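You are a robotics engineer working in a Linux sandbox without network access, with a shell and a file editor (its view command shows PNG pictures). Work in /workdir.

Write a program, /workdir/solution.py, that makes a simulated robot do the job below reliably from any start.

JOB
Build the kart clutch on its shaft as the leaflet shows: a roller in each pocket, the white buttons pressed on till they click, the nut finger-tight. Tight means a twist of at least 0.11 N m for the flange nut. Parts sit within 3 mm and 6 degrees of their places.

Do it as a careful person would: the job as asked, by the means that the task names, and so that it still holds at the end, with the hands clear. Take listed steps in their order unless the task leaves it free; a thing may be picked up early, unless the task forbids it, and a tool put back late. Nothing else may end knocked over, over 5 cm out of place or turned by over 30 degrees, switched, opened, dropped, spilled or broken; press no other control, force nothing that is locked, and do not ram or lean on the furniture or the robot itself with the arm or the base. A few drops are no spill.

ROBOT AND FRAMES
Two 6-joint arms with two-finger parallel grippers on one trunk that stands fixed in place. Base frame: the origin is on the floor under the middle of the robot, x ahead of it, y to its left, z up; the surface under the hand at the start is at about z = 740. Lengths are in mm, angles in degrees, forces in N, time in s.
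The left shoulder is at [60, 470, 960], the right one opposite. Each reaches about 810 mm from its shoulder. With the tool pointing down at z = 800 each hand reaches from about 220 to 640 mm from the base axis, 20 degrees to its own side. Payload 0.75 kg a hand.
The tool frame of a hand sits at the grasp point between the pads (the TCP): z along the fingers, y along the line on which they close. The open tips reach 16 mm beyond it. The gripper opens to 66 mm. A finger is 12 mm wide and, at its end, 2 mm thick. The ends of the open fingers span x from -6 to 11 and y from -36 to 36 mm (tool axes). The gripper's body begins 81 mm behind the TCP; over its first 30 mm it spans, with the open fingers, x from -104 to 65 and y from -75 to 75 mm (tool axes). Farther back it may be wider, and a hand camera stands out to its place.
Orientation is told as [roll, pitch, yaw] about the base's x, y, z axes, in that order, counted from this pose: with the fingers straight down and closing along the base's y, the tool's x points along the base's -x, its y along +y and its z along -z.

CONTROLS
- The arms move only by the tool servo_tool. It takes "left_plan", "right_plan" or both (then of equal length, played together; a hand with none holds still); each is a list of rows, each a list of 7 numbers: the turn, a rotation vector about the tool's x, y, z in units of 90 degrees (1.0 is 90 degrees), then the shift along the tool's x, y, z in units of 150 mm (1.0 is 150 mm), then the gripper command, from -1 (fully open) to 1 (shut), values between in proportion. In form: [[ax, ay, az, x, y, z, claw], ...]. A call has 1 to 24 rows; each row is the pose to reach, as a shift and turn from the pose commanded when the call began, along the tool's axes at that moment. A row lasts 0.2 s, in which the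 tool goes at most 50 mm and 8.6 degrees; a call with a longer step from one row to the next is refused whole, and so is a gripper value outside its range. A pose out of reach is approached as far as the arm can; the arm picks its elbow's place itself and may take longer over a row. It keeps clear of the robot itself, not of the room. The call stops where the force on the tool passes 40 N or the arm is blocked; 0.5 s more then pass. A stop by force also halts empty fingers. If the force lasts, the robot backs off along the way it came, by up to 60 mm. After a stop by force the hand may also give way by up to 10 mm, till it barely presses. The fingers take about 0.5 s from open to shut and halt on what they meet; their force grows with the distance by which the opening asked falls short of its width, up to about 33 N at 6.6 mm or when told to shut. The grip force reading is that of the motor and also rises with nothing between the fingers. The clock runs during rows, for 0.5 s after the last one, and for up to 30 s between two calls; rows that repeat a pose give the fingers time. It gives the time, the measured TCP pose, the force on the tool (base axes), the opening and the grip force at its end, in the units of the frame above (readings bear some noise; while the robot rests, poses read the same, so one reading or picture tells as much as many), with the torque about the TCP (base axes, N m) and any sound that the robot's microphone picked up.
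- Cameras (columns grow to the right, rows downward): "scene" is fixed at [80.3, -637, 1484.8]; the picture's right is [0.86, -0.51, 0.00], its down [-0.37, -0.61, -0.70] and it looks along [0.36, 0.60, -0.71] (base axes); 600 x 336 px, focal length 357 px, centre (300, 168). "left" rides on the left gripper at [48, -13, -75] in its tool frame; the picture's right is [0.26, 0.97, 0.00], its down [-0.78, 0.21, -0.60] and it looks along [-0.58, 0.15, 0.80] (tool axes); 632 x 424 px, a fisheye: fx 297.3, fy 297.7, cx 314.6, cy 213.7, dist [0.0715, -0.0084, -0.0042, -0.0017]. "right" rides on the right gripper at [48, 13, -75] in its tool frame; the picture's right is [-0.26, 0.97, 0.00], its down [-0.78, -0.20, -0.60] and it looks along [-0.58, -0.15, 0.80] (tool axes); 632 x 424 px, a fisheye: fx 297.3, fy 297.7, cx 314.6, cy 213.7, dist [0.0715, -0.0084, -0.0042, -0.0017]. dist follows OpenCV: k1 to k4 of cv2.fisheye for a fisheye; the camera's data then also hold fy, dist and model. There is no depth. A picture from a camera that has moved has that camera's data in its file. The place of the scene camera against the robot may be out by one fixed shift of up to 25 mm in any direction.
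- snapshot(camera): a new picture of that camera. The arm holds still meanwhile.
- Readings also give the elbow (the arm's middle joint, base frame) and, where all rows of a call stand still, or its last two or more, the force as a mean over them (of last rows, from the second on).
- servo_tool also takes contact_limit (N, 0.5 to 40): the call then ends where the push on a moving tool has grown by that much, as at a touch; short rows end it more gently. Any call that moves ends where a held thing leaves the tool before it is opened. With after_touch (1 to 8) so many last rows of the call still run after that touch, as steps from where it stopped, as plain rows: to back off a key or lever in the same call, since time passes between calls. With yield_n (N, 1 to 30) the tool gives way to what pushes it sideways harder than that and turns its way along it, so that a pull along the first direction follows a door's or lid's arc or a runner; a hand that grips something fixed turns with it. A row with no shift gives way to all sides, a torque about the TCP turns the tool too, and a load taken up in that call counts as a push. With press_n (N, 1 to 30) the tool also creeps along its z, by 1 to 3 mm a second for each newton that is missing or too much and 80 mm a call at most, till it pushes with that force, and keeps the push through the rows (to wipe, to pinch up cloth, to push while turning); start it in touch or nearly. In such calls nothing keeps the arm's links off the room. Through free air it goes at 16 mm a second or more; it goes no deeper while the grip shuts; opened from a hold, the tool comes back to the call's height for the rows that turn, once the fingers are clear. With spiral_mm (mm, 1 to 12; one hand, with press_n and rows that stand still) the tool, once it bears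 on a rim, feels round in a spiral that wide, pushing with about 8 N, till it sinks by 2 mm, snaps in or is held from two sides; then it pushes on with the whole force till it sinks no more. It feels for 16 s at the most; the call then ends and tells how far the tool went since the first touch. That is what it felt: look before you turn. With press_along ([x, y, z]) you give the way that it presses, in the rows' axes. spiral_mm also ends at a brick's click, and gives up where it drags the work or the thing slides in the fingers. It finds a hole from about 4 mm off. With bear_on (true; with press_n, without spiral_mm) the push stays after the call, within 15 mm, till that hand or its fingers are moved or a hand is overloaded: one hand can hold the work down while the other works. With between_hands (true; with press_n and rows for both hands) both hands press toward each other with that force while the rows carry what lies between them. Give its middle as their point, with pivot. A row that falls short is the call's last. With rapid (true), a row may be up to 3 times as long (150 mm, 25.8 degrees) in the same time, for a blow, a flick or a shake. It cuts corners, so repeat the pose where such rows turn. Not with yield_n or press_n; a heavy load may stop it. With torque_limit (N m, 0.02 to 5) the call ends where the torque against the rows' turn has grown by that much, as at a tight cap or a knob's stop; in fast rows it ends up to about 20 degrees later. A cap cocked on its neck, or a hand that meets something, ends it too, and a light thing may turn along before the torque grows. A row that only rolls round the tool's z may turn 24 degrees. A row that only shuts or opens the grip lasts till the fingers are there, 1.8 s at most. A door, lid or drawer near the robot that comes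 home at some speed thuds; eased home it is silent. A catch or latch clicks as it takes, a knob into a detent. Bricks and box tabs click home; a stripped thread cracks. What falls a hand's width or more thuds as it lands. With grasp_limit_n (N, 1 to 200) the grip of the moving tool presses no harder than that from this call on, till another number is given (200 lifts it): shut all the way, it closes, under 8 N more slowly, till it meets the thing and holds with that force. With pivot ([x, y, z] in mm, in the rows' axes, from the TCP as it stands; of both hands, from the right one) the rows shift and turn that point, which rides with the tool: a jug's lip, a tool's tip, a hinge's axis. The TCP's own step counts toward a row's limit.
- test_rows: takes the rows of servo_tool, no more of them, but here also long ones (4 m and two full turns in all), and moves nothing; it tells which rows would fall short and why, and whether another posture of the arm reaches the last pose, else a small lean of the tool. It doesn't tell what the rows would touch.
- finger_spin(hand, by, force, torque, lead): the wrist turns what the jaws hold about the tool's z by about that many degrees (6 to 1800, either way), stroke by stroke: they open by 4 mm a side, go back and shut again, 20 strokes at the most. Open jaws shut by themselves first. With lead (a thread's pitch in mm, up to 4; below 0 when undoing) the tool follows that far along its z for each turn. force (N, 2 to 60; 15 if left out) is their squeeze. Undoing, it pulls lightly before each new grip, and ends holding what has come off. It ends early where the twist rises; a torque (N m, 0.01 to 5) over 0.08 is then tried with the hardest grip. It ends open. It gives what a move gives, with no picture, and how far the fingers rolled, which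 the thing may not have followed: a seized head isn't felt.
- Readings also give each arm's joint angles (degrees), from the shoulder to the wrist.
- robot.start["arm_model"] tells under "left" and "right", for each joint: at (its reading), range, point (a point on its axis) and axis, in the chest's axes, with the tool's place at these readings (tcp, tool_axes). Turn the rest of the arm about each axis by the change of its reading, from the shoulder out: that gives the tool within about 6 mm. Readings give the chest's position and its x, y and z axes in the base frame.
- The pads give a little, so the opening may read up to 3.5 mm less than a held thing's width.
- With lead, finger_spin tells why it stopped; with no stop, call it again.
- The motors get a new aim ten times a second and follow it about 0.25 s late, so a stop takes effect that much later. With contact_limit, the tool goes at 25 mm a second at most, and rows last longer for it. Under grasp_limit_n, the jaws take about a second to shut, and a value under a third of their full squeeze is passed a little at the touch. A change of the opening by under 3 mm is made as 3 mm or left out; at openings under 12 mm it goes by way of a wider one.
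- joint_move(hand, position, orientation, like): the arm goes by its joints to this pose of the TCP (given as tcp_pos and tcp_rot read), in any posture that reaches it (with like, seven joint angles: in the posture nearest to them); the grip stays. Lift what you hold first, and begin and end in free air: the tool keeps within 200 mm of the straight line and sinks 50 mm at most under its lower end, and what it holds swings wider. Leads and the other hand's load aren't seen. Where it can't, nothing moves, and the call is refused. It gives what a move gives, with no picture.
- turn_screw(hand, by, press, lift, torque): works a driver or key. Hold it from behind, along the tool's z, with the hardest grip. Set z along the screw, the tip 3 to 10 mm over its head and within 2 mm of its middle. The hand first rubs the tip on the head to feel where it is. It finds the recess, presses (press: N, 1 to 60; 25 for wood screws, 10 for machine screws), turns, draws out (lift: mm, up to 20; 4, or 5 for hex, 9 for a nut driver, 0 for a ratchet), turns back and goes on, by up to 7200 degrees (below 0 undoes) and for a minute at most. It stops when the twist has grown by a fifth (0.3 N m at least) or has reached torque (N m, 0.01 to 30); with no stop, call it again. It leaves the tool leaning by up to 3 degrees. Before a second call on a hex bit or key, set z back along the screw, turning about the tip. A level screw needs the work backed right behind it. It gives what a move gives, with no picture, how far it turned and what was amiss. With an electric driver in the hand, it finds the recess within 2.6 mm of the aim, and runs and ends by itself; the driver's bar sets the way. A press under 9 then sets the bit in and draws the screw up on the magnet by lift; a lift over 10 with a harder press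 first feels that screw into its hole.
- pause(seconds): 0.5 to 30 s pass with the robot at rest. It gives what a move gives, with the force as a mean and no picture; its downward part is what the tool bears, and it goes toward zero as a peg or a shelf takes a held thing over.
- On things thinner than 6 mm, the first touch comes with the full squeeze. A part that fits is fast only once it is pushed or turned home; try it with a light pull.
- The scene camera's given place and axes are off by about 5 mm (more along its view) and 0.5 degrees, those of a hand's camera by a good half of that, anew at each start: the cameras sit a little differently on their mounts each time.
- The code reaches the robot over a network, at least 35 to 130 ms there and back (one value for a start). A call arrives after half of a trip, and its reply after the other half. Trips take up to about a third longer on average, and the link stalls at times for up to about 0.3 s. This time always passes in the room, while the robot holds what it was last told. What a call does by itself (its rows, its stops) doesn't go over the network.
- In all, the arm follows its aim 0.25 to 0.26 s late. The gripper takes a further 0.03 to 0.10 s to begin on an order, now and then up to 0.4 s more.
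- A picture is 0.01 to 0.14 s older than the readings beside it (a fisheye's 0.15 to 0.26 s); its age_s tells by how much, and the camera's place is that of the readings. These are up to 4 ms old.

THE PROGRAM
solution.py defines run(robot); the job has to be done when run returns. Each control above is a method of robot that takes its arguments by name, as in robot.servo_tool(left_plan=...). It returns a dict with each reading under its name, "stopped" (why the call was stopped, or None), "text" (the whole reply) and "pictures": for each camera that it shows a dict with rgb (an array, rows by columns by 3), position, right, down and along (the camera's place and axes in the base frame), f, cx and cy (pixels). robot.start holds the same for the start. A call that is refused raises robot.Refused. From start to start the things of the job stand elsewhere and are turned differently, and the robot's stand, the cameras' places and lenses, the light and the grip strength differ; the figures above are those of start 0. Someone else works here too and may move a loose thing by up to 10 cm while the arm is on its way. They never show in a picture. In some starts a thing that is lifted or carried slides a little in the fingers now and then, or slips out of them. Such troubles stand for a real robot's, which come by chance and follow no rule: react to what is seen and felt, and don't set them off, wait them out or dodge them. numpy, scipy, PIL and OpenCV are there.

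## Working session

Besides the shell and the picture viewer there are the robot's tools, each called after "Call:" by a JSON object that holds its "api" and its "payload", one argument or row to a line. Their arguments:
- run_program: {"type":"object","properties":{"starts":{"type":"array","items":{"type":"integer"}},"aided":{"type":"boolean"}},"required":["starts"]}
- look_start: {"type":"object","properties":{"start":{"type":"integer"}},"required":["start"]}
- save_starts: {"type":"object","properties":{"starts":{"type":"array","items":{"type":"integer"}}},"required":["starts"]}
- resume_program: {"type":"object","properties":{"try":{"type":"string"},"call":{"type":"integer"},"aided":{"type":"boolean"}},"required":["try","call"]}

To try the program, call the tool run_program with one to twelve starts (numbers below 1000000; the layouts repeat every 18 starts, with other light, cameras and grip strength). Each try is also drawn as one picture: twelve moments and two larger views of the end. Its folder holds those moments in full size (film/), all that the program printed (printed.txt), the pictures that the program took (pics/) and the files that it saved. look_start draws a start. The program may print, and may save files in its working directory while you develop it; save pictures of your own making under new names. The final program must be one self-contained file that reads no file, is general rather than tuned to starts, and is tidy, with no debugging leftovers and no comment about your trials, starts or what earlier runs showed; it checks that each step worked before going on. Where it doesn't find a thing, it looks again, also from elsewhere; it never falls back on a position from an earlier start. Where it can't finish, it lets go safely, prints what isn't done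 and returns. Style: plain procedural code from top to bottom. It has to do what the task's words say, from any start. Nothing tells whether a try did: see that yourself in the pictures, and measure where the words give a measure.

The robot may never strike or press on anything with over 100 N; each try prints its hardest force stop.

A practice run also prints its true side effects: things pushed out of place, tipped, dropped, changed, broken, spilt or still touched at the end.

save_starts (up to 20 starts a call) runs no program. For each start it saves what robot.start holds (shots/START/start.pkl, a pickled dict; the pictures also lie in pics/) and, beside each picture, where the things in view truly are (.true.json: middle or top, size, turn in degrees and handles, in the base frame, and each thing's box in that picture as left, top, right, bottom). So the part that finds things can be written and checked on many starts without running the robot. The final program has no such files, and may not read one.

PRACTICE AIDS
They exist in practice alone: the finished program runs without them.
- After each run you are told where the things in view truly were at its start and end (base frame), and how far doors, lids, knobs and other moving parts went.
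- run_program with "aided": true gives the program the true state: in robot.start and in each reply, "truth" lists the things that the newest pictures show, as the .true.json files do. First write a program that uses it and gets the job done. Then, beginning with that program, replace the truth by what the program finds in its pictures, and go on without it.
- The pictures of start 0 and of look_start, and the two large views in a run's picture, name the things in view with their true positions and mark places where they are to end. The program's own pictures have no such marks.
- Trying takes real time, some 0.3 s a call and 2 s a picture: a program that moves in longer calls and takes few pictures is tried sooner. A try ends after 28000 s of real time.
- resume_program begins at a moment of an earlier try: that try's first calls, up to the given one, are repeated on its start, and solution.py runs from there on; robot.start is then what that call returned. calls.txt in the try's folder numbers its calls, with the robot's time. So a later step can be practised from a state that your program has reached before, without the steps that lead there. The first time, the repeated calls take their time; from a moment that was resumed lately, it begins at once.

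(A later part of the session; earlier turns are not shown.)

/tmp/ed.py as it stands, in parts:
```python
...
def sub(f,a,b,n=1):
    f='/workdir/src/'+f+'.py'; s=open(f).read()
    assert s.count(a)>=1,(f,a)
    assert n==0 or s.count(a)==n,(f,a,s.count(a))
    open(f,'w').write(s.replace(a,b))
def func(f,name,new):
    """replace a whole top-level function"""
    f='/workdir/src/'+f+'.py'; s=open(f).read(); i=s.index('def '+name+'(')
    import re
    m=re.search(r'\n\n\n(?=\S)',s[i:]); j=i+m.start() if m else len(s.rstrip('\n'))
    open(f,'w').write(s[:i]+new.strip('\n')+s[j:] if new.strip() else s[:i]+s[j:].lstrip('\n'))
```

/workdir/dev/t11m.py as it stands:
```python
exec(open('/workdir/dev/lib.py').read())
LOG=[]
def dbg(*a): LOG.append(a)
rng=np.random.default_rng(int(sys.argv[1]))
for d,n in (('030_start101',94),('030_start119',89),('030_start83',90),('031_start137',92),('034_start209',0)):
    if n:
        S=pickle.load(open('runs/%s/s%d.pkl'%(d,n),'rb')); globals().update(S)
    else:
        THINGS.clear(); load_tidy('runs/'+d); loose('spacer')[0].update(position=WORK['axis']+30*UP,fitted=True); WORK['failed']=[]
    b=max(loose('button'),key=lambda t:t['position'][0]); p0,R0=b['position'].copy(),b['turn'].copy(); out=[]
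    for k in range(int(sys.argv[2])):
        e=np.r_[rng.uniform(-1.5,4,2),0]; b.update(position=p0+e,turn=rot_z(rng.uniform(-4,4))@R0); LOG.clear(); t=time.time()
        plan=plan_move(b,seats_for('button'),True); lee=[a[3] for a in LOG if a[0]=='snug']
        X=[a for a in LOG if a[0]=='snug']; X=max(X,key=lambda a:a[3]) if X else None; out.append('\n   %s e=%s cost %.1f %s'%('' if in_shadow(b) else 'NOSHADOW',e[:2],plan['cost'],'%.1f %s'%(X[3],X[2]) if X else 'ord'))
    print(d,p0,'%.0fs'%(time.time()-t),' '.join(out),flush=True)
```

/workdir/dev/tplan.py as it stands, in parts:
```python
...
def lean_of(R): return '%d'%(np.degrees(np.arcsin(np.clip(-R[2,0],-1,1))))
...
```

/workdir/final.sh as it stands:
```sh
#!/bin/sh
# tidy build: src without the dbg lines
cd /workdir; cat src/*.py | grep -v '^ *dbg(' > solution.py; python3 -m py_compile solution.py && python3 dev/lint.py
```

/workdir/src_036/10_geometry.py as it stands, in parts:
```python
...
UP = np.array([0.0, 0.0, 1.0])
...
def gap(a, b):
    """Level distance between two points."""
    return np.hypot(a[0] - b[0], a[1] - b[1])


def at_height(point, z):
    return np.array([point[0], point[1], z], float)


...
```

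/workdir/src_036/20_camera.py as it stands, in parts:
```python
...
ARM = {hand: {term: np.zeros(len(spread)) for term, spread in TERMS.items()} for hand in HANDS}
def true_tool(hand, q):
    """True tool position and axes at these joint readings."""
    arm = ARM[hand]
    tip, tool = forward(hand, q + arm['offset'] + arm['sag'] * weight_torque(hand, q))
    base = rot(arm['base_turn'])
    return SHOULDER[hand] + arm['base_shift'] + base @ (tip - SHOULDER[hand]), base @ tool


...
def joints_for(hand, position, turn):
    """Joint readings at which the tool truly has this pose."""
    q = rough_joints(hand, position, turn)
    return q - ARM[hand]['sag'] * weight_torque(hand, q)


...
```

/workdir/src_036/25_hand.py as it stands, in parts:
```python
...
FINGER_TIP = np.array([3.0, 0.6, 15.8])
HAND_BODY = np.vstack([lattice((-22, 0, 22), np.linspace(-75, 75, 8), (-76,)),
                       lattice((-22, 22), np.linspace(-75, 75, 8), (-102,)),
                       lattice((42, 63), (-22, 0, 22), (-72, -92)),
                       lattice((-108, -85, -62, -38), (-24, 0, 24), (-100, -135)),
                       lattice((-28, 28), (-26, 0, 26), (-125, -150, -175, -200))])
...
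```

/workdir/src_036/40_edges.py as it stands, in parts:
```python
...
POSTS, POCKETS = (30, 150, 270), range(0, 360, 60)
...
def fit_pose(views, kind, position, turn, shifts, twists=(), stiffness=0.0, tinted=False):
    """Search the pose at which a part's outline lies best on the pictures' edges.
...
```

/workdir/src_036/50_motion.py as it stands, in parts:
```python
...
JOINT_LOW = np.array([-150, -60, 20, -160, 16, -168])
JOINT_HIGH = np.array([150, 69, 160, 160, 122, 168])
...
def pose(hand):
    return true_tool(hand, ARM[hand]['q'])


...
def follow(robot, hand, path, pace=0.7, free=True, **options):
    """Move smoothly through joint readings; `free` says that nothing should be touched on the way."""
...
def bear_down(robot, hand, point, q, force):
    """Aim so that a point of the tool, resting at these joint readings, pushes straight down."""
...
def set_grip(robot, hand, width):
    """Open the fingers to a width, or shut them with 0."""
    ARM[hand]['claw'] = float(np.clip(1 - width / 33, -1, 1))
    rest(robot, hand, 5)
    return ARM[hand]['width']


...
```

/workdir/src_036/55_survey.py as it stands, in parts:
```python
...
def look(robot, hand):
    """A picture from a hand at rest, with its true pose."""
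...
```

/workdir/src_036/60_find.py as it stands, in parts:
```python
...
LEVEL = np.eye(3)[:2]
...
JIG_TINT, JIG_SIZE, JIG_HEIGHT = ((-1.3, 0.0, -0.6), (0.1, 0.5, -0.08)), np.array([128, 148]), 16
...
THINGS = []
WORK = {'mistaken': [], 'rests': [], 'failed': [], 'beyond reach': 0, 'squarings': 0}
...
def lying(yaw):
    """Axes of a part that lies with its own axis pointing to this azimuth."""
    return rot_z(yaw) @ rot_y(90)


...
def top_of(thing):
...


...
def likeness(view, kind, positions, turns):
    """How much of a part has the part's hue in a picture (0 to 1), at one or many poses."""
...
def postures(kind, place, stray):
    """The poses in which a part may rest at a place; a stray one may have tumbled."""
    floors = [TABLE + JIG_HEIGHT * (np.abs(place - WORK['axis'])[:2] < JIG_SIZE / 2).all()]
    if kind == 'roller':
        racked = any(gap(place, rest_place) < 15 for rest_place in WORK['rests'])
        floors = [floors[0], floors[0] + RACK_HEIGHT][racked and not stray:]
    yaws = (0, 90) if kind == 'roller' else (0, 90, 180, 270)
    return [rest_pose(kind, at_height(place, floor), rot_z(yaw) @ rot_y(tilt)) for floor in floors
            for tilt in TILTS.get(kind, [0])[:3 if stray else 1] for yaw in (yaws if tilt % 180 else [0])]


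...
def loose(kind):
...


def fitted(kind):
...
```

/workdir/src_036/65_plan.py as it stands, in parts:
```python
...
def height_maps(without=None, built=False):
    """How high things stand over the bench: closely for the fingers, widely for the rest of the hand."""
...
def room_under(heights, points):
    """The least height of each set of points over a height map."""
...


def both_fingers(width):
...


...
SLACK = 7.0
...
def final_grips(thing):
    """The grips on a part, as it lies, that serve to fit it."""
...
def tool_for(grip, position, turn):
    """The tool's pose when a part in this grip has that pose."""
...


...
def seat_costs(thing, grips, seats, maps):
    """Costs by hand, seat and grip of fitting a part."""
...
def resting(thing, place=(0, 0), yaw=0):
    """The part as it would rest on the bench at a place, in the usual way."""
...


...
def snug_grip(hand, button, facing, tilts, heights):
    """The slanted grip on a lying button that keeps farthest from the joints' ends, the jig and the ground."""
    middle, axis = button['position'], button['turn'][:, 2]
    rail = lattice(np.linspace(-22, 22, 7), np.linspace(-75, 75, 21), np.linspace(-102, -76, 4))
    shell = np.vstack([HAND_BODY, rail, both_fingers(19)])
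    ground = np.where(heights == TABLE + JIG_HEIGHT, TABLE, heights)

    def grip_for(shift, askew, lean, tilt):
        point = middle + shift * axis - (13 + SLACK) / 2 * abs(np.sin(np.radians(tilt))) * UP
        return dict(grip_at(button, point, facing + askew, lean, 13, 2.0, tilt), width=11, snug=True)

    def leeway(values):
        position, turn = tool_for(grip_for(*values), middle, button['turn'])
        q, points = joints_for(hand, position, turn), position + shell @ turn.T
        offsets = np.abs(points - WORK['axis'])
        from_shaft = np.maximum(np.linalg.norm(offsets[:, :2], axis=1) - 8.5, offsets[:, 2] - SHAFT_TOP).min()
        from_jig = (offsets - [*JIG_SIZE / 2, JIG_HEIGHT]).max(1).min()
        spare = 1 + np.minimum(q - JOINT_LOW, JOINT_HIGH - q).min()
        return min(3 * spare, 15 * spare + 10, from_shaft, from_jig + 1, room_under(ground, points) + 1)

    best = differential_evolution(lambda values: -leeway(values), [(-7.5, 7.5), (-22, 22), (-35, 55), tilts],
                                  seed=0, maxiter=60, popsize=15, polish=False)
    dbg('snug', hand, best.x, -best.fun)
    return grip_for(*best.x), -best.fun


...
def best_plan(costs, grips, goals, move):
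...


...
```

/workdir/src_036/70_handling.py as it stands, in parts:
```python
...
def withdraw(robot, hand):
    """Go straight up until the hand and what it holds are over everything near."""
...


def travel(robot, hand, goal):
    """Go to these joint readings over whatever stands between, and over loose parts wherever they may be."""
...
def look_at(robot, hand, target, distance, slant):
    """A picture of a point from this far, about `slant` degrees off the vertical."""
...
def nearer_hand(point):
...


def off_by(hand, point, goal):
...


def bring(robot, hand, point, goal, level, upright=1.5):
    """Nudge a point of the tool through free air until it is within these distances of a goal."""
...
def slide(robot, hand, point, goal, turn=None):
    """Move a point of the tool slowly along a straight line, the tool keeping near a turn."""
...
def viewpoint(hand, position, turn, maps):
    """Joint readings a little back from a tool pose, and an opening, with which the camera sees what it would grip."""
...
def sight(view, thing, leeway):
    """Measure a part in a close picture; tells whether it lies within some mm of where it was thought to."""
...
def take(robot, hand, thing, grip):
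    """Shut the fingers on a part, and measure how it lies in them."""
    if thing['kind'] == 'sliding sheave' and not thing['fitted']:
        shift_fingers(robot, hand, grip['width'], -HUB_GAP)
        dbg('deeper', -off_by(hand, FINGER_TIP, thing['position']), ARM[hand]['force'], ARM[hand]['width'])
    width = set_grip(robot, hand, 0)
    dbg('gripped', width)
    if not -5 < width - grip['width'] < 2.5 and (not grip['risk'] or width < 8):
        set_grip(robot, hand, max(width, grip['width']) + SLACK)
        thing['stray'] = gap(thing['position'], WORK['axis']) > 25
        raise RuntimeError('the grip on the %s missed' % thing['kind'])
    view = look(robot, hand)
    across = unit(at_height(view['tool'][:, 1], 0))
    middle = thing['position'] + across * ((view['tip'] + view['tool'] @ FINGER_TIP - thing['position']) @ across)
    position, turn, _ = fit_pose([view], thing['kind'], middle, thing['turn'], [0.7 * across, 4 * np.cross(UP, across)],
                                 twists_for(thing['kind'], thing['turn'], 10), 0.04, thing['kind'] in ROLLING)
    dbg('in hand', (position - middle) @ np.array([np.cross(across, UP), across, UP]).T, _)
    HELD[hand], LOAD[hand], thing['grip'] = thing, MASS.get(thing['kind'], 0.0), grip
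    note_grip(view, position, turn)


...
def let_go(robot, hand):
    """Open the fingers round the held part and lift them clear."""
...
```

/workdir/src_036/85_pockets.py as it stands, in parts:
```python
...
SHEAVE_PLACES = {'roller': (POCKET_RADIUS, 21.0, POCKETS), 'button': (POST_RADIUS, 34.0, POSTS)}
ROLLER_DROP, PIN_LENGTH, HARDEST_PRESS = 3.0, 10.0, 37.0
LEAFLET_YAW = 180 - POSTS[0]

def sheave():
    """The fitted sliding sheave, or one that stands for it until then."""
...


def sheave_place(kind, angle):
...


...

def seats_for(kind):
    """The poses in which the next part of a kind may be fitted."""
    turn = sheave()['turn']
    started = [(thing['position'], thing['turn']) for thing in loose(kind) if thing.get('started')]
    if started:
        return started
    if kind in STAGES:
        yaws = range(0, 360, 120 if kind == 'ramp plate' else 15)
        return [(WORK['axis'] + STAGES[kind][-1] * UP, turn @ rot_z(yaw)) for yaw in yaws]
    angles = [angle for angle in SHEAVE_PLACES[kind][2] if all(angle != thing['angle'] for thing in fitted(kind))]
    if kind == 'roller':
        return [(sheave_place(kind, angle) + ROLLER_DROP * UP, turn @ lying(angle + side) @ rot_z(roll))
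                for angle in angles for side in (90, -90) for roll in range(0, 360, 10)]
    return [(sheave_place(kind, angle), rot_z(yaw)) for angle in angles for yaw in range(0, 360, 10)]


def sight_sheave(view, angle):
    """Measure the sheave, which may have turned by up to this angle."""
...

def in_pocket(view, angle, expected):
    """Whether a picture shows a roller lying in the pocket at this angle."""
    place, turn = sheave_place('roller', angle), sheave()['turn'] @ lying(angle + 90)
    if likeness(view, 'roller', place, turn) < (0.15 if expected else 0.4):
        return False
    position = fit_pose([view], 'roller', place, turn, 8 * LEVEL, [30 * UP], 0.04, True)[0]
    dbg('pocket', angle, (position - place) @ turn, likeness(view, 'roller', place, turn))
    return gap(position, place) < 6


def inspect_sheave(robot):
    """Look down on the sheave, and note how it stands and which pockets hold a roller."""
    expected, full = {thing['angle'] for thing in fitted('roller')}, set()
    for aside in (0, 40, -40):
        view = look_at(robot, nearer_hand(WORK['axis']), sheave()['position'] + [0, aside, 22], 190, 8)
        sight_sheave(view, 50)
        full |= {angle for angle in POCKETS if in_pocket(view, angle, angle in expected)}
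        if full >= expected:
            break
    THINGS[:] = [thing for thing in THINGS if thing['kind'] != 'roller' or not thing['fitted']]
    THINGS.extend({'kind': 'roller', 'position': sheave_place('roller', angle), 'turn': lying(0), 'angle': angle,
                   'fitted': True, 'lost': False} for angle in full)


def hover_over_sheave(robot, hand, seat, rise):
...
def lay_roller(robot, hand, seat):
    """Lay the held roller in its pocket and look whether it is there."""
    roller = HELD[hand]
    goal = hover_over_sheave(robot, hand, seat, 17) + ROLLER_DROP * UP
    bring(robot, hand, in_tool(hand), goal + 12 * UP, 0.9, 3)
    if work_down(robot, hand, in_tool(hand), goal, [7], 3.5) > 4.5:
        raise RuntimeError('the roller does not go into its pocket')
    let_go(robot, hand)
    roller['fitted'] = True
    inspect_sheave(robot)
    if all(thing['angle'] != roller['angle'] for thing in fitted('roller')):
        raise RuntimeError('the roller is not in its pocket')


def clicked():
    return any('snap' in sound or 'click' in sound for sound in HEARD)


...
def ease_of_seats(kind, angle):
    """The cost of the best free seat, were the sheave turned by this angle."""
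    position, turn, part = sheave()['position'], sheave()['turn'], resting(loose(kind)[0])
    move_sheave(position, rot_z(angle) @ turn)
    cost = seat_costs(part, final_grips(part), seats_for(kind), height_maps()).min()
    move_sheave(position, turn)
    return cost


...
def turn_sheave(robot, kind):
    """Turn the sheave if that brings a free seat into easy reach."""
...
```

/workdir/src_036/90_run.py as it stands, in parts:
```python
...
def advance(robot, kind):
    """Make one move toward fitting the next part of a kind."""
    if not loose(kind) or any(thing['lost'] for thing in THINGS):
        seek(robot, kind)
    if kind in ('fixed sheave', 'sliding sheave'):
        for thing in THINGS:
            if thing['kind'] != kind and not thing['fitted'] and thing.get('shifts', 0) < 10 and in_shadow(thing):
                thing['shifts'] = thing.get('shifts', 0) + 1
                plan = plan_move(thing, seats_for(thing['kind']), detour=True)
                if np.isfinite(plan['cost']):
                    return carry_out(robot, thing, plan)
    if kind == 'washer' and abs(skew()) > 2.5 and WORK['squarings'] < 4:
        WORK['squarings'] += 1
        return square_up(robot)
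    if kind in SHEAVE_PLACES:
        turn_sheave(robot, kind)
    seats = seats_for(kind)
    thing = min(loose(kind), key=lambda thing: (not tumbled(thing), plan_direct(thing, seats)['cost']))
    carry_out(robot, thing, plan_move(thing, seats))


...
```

View /workdir/pics/tip.png

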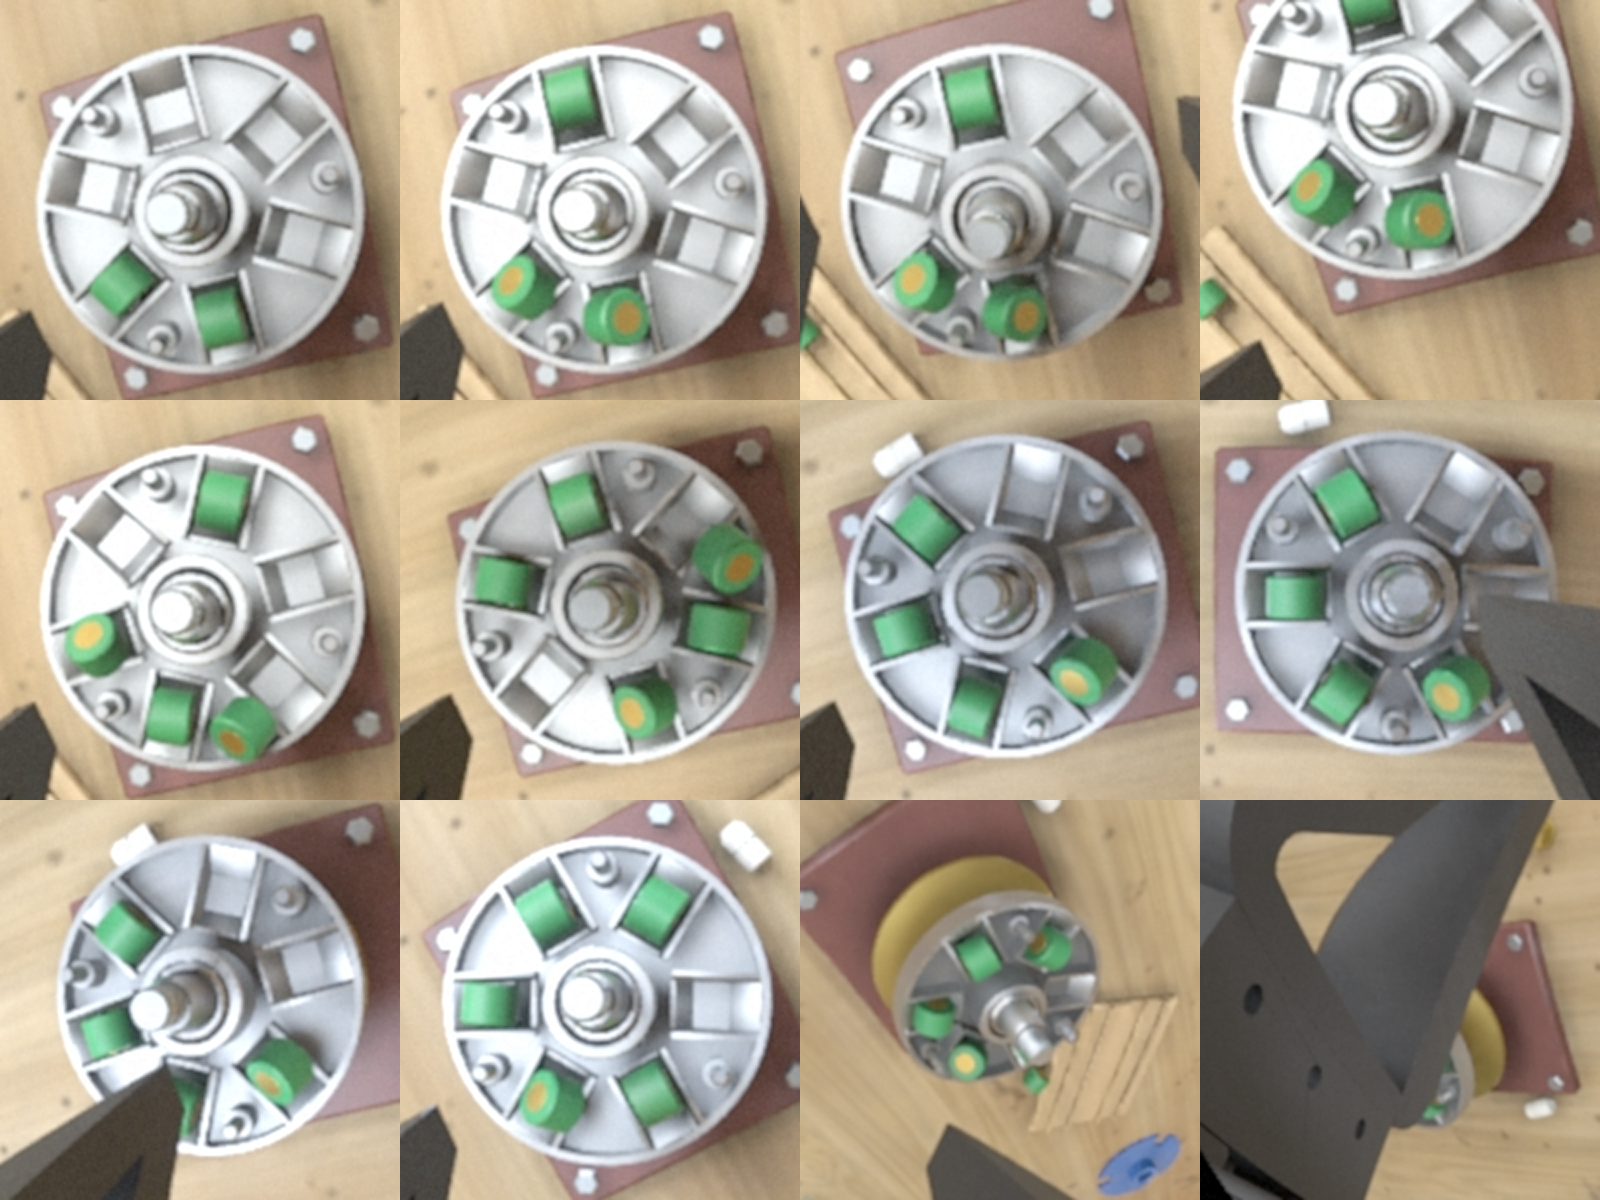

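```bash
cd /workdir; cat dev/ed.py; grep -n "POCKET_RADIUS\|POST_RADIUS\|^POCKETS\|^POSTS" src/*.py | head -5; grep -n "def loose" -B1 -A12 src/60_find.py; cat > /tmp/e1.py <<'E'
exec(open('/workdir/dev/ed.py').read())
# ---- snug grip
sub('65_plan','''    shell = np.vstack([HAND_BODY, rail, both_fingers(19)])
''','''    shell = np.vstack([both_fingers(19), HAND_BODY, rail])
    margins = np.where(np.arange(len(shell)) < len(both_fingers(19)), -1, 2)
''')
sub('65_plan','''        from_jig = (offsets - [*JIG_SIZE / 2, JIG_HEIGHT]).max(1).min()
        spare = 1 + np.minimum(q - JOINT_LOW, JOINT_HIGH - q).min()
        return min(3 * spare, 15 * spare + 10, from_shaft, from_jig + 1, room_under(ground, points) + 1)

    best = differential_evolution(lambda values: -leeway(values), [(-7.5, 7.5), (-22, 22), (-35, 55), tilts],
''','''        from_jig = ((offsets - [*JIG_SIZE / 2, JIG_HEIGHT]).max(1) - margins).min()
        spare = 1 + np.minimum(q - JOINT_LOW, JOINT_HIGH - q).min()
        return min(3 * spare, 15 * spare + 10, from_shaft - 1, from_jig, room_under(ground, points) + 1)

    best = differential_evolution(lambda values: -leeway(values), [(-6, 6), (-22, 22), (-35, 55), tilts],
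''')
func('70_handling','reach','''def descend(robot, hand, thing, grip):
    """Bring the open fingers down round a part from close above it."""
    position, turn = tool_for(grip, thing['position'], thing['turn'])
    tips = position + turn @ FINGER_TIP
    above = max(top_of(thing) + 6 - tips[2], 10) * UP
    ARM[hand]['claw'] = 1 - (grip['width'] + SLACK + 1) / 33
    follow(robot, hand, [joints_for(hand, position + above, turn)], 0.3)
    bring(robot, hand, FINGER_TIP, tips + above, 1.2, 4)
    for _ in range(3):
        if abs(off_by(hand, FINGER_TIP, tips)[2]) > 0.9:
            slide(robot, hand, FINGER_TIP, tips)
    dbg('down', off_by(hand, FINGER_TIP, tips), ARM[hand]['force'], ARM[hand]['q'])
    if off_by(hand, FINGER_TIP, tips)[2] < -4.5:
        raise RuntimeError('the fingers met something over the %s' % thing['kind'])


def reach(robot, hand, thing, grip):
    """Measure a part and bring the open fingers down on it; tells whether it lay so that this grip could be taken."""
    q, width = viewpoint(hand, *tool_for(grip, thing['position'], thing['turn']), height_maps(thing))
    ARM[hand]['claw'] = 1 - width / 33
    travel(robot, hand, q)
    steady = sight(look(robot, hand), thing, 1.3 if 'snug' in grip else 6)
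    if steady:
        descend(robot, hand, thing, grip)
    return steady


def shut_bearing_down(robot, hand):
    """Shut the fingers while they press lightly down, so that they get as deep as they can and don't ride up."""
    q = ARM[hand]['q']
    for width in (15.5, 0):
        ARM[hand]['claw'] = 1 - width / 33
        bear_down(robot, hand, FINGER_TIP, q, 4)
        dbg('borne', ARM[hand]['width'], pose(hand)[0] - true_tool(hand, q)[0], ARM[hand]['force'], ARM[hand]['q'])
''')
sub('70_handling','''    width = set_grip(robot, hand, 0)
    dbg('gripped', width)
''','''    if 'snug' in grip:
        shut_bearing_down(robot, hand)
    width = set_grip(robot, hand, 0)
    dbg('gripped', width)
''')
# ---- rollers
sub('85_pockets','''ROLLER_DROP, PIN_LENGTH, HARDEST_PRESS = 3.0, 10.0, 37.0
''','''ROLLER_DROP, WALL_TOP, PIN_LENGTH, HARDEST_PRESS = 3.0, 22.0, 10.0, 37.0
EMPTY, LEANING, FILLED = range(3)
''')
sub('85_pockets','''def seats_for(kind):
''','''def leaning():
    """The rollers that have tipped over against the wall of their pocket."""
    return [roller for roller in fitted('roller') if roller.get('leans')]


def seats_for(kind):
''')
sub('85_pockets','''    if kind == 'roller':
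        return [(sheave_place''','''    if kind == 'roller':
        angles = [roller['angle'] for roller in leaning()[:1]] or angles
        return [(sheave_place''')
func('85_pockets','in_pocket','''def pocket_state(view, angle, expected):
    """What a picture shows of the pocket at this angle."""
    place, turn = sheave_place('roller', angle), sheave()['turn'] @ lying(angle + 90)
    share = likeness(view, 'roller', place, turn)
    if share < (0.15 if expected else 0.4):
        return EMPTY
    aside = gap(fit_pose([view], 'roller', place, turn, 8 * LEVEL, [30 * UP], 0.04, True)[0], place)
    dbg('pocket', angle, aside, share)
    return LEANING if share < 0.85 and aside > 3 else FILLED if aside < 6 else EMPTY
''')
func('85_pockets','inspect_sheave','''def inspect_sheave(robot):
    """Look down on the sheave, and note how it stands and which pockets hold a roller."""
    expected, states = {thing['angle'] for thing in fitted('roller')}, dict.fromkeys(POCKETS, EMPTY)
    for aside in (0, 40, -40):
        view = look_at(robot, nearer_hand(WORK['axis']), sheave()['position'] + [0, aside, 22], 190, 8)
        sight_sheave(view, 50)
        states = {angle: max(states[angle], pocket_state(view, angle, angle in expected)) for angle in POCKETS}
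        if all(states[angle] == FILLED for angle in POCKETS if angle in expected or states[angle] != EMPTY):
            break
    THINGS[:] = [thing for thing in THINGS if thing['kind'] != 'roller' or not thing['fitted']]
    THINGS.extend({'kind': 'roller', 'position': sheave_place('roller', angle), 'turn': lying(0), 'angle': angle,
                   'fitted': True, 'lost': False, 'leans': states[angle] == LEANING}
                  for angle in POCKETS if states[angle] != EMPTY)
''')
sub('85_pockets','''        raise RuntimeError('the roller does not go into its pocket')
    let_go(robot, hand)
''','''        raise RuntimeError('the roller does not go into its pocket')
    tip, tool = pose(hand)
    over_walls = (tip + both_fingers(13) @ tool.T - sheave()['position'])[:, 2].min() - WALL_TOP
    if over_walls < 0.8:  # fingers that open inside the pocket jolt the sheave
        slide(robot, hand, FINGER_TIP, tip + tool @ FINGER_TIP + (1.8 - over_walls) * UP)
    dbg('over walls', over_walls, pose(hand)[0] - tip)
    let_go(robot, hand)
''')
sub('85_pockets','''def clicked():
''','''def right_roller(robot, roller):
    """Pinch a leaning roller just over its pocket's walls, so that it lies flat again, and look whether it does."""
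    angle = roller['angle']
    flat = dict(roller, position=sheave_place('roller', angle) + (ROLLER_DROP + 2) * UP,
                turn=sheave()['turn'] @ lying(angle + 90))
    grips, seats = [dict(grip, width=18) for grip in final_grips(flat)], [(flat['position'], flat['turn'])]
    plan = best_plan(seat_costs(flat, grips, seats, height_maps(roller)), grips, seats, 'right')
    hand, (position, turn) = plan['hand'], tool_for(plan['grip'], *seats[0])
    dbg('== right', angle, hand, plan['cost'], lean_of(turn))
    if not np.isfinite(plan['cost']):
        raise RuntimeError('the leaning roller is beyond reach')
    WORK['failed'].append((hand, position, turn))
    ARM[hand]['claw'] = 0.0
    travel(robot, hand, joints_for(hand, position + 22 * UP, turn))
    sight_sheave(look(robot, hand), 5)
    flat['position'] = at_height(sheave_place('roller', angle), flat['position'][2])
    descend(robot, hand, flat, plan['grip'])
    set_grip(robot, hand, 0)
    dbg('pinched', ARM[hand]['width'])
    set_grip(robot, hand, 22)
    withdraw(robot, hand)
    inspect_sheave(robot)
    if any(thing['angle'] == angle for thing in leaning()):
        raise RuntimeError('the roller still leans on its wall')
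    WORK['failed'].pop()


def clicked():
''')
sub('85_pockets',"sheave()['turn'], resting(loose(kind)[0])","sheave()['turn'], resting({'kind': kind})")
sub('90_run','''    if kind in SHEAVE_PLACES:
        turn_sheave(robot, kind)
''','''    if leaning() or kind in SHEAVE_PLACES:
        turn_sheave(robot, 'roller' if leaning() else kind)
    if leaning():
        return right_roller(robot, leaning()[0])
''')
E
python3 /tmp/e1.py; ./final.sh; (python3 dev/t11m.py 0 3 | cut -c1-200)
```

```text
import sys
def sub(f,a,b,n=1):
    f='/workdir/src/'+f+'.py'; s=open(f).read()
    assert s.count(a)>=1,(f,a)
    assert n==0 or s.count(a)==n,(f,a,s.count(a))
    open(f,'w').write(s.replace(a,b))
def func(f,name,new):
    """replace a whole top-level function"""
    f='/workdir/src/'+f+'.py'; s=open(f).read(); i=s.index('def '+name+'(')
    import re
    m=re.search(r'\n\n\n(?=\S)',s[i:]); j=i+m.start() if m else len(s.rstrip('\n'))
    open(f,'w').write(s[:i]+new.strip('\n')+s[j:] if new.strip() else s[:i]+s[j:].lstrip('\n'))
src/40_edges.py:21:POST_RADIUS, POCKET_RADIUS = 41.6, 34.2
src/40_edges.py:22:POSTS, POCKETS = (30, 150, 270), range(0, 360, 60)
src/40_edges.py:36:                            repeated([circle(4.75, 23.5, (POST_RADIUS, 0)), circle(2.4, 33.5, (POST_RADIUS, 0))],
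src/65_plan.py:37:    return [sheave['position'] + sheave['turn'] @ (POST_RADIUS * heading(angle) + z * UP) for angle in POSTS]
src/85_pockets.py:4:SHEAVE_PLACES = {'roller': (POCKET_RADIUS, 21.0, POCKETS), 'button': (POST_RADIUS, 34.0, POSTS)}
258-
259:def loose(kind):
260-    return [thing for thing in THINGS if thing['kind'] == kind and not thing['fitted'] and not thing['lost']]
261-
262-
263-def fitted(kind):
264-    return [thing for thing in THINGS if thing['kind'] == kind and thing['fitted']]
265-
266-
unused top: set()
2143 lines; no docstring: []
030_start101 [623.74 -39.87 746.5 ] 10s 
    e=[ 2.   -0.02] cost 7.4 1.1 [ -4.34 -14.48  49.72  29.19] 
    e=[-1.41  2.97] cost 8.1 -0.1 [ -5.95 -21.99  47.91  30.7 ] 
    e=[1.84 2.51] cost 7.7 0.6 [ -5.78 -17.67  50.1   28.72]
030_start119 [624.24 -38.97 746.5 ] 12s 
    e=[3.64 2.99] cost 8.1 -0.0 [ -6.   -12.43  50.51  28.08] 
    e=[ 3.22 -1.32] cost 6.7 2.1 [ -5.64 -19.62  49.18  28.14] 
    e=[-0.53  3.25] cost 8.3 -0.4 [ -5.89 -17.36  48.89  29.69]
030_start83 [624.24 -39.28 746.5 ] 14s 
    e=[0.15 0.82] cost 8.0 0.2 [ -3.96 -13.78  49.31  29.46] 
    e=[-0.82  2.19] cost 8.0 0.0 [ -5.98 -20.8   47.2   31.3 ] 
    e=[1.88 0.61] cost 7.4 1.1 [ -5.13 -21.99  49.74  29.19]
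031_start137 [623.74 -39.84 746.5 ] 10s 
    e=[3.89 2.27] cost 7.8 0.5 [ -6.   -17.41  50.18  28.54] 
    e=[2.29 0.64] cost 7.4 1.1 [ -4.96 -13.44  49.8   29.04] 
    e=[2.47 1.39] cost 7.4 1.0 [ -5.68 -14.84  49.8   29.06]
034_start209 [624.04 -38.79 746.5 ] 10s 
    e=[1.17 3.39] cost 7.9 0.3 [ -5.99 -21.66  50.36  28.36] 
    e=[0.47 1.64] cost 7.9 0.3 [ -5.49 -18.14  48.57  29.41] 
    e=[1.77 0.36] cost 7.4 1.1 [ -4.68 -18.63  49.76  29.14]
```

```bash
cd /workdir; grep -c "right_roller\|shut_bearing_down\|pocket_state" src/70_handling.py src/85_pockets.py src/90_run.py; ls runs | tail -3
cat > dev/x17.py <<'E'

_advance17=advance
def advance(robot,kind):
    if kind!='spacer' and not any(t['kind']=='button' and t['position'][0]>600 for t in THINGS) and not any(t['lost'] for t in THINGS):
        raise LookupError('test over: button moved')
    if kind!='spacer' and (max(t.get('shifts',0) for t in THINGS)>=9 or robot.n>230):
        raise LookupError('test over: gave up')
    _advance17(robot,kind)
def stand_down(robot): pass
E
cat dev/x14.py; ./build.sh dev/spy.py dev/x17.py dev/full.py && echo built
```

```text
src/70_handling.py:2
src/85_pockets.py:3
src/90_run.py:1
036_start235
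036_start245
036_start263

import traceback
def run(robot):
    robot=Spy(robot); best=None
    q=np.r_[robot.start['left_tcp_pos'],robot.start['right_tcp_pos']]
    for d,n in ((137,592),(41,558),(84,604),(58,531),(45,548)):
        S=pickle.load(open('/workdir/runs/031_start%d/s%d.pkl'%(d,n),'rb')); e=np.abs(np.r_[forward('left',S['ARM']['left']['q'])[0],forward('right',S['ARM']['right']['q'])[0]]-q).max()
        if best is None or e<best[0]: best=(e,S)
    globals().update(best[1]); print('recalled',best[0]); take_readings(robot.start); WORK['squarings']=0
    try:
        build(robot); stand_down(robot); print(still_to_fit(),skew())
    except Exception as e: dbg(traceback.format_exc()); print('CRASH',repr(e)[:200])
    finally: pickle.dump(robot.log,open('log.pkl','wb')); keep(robot)
built
```

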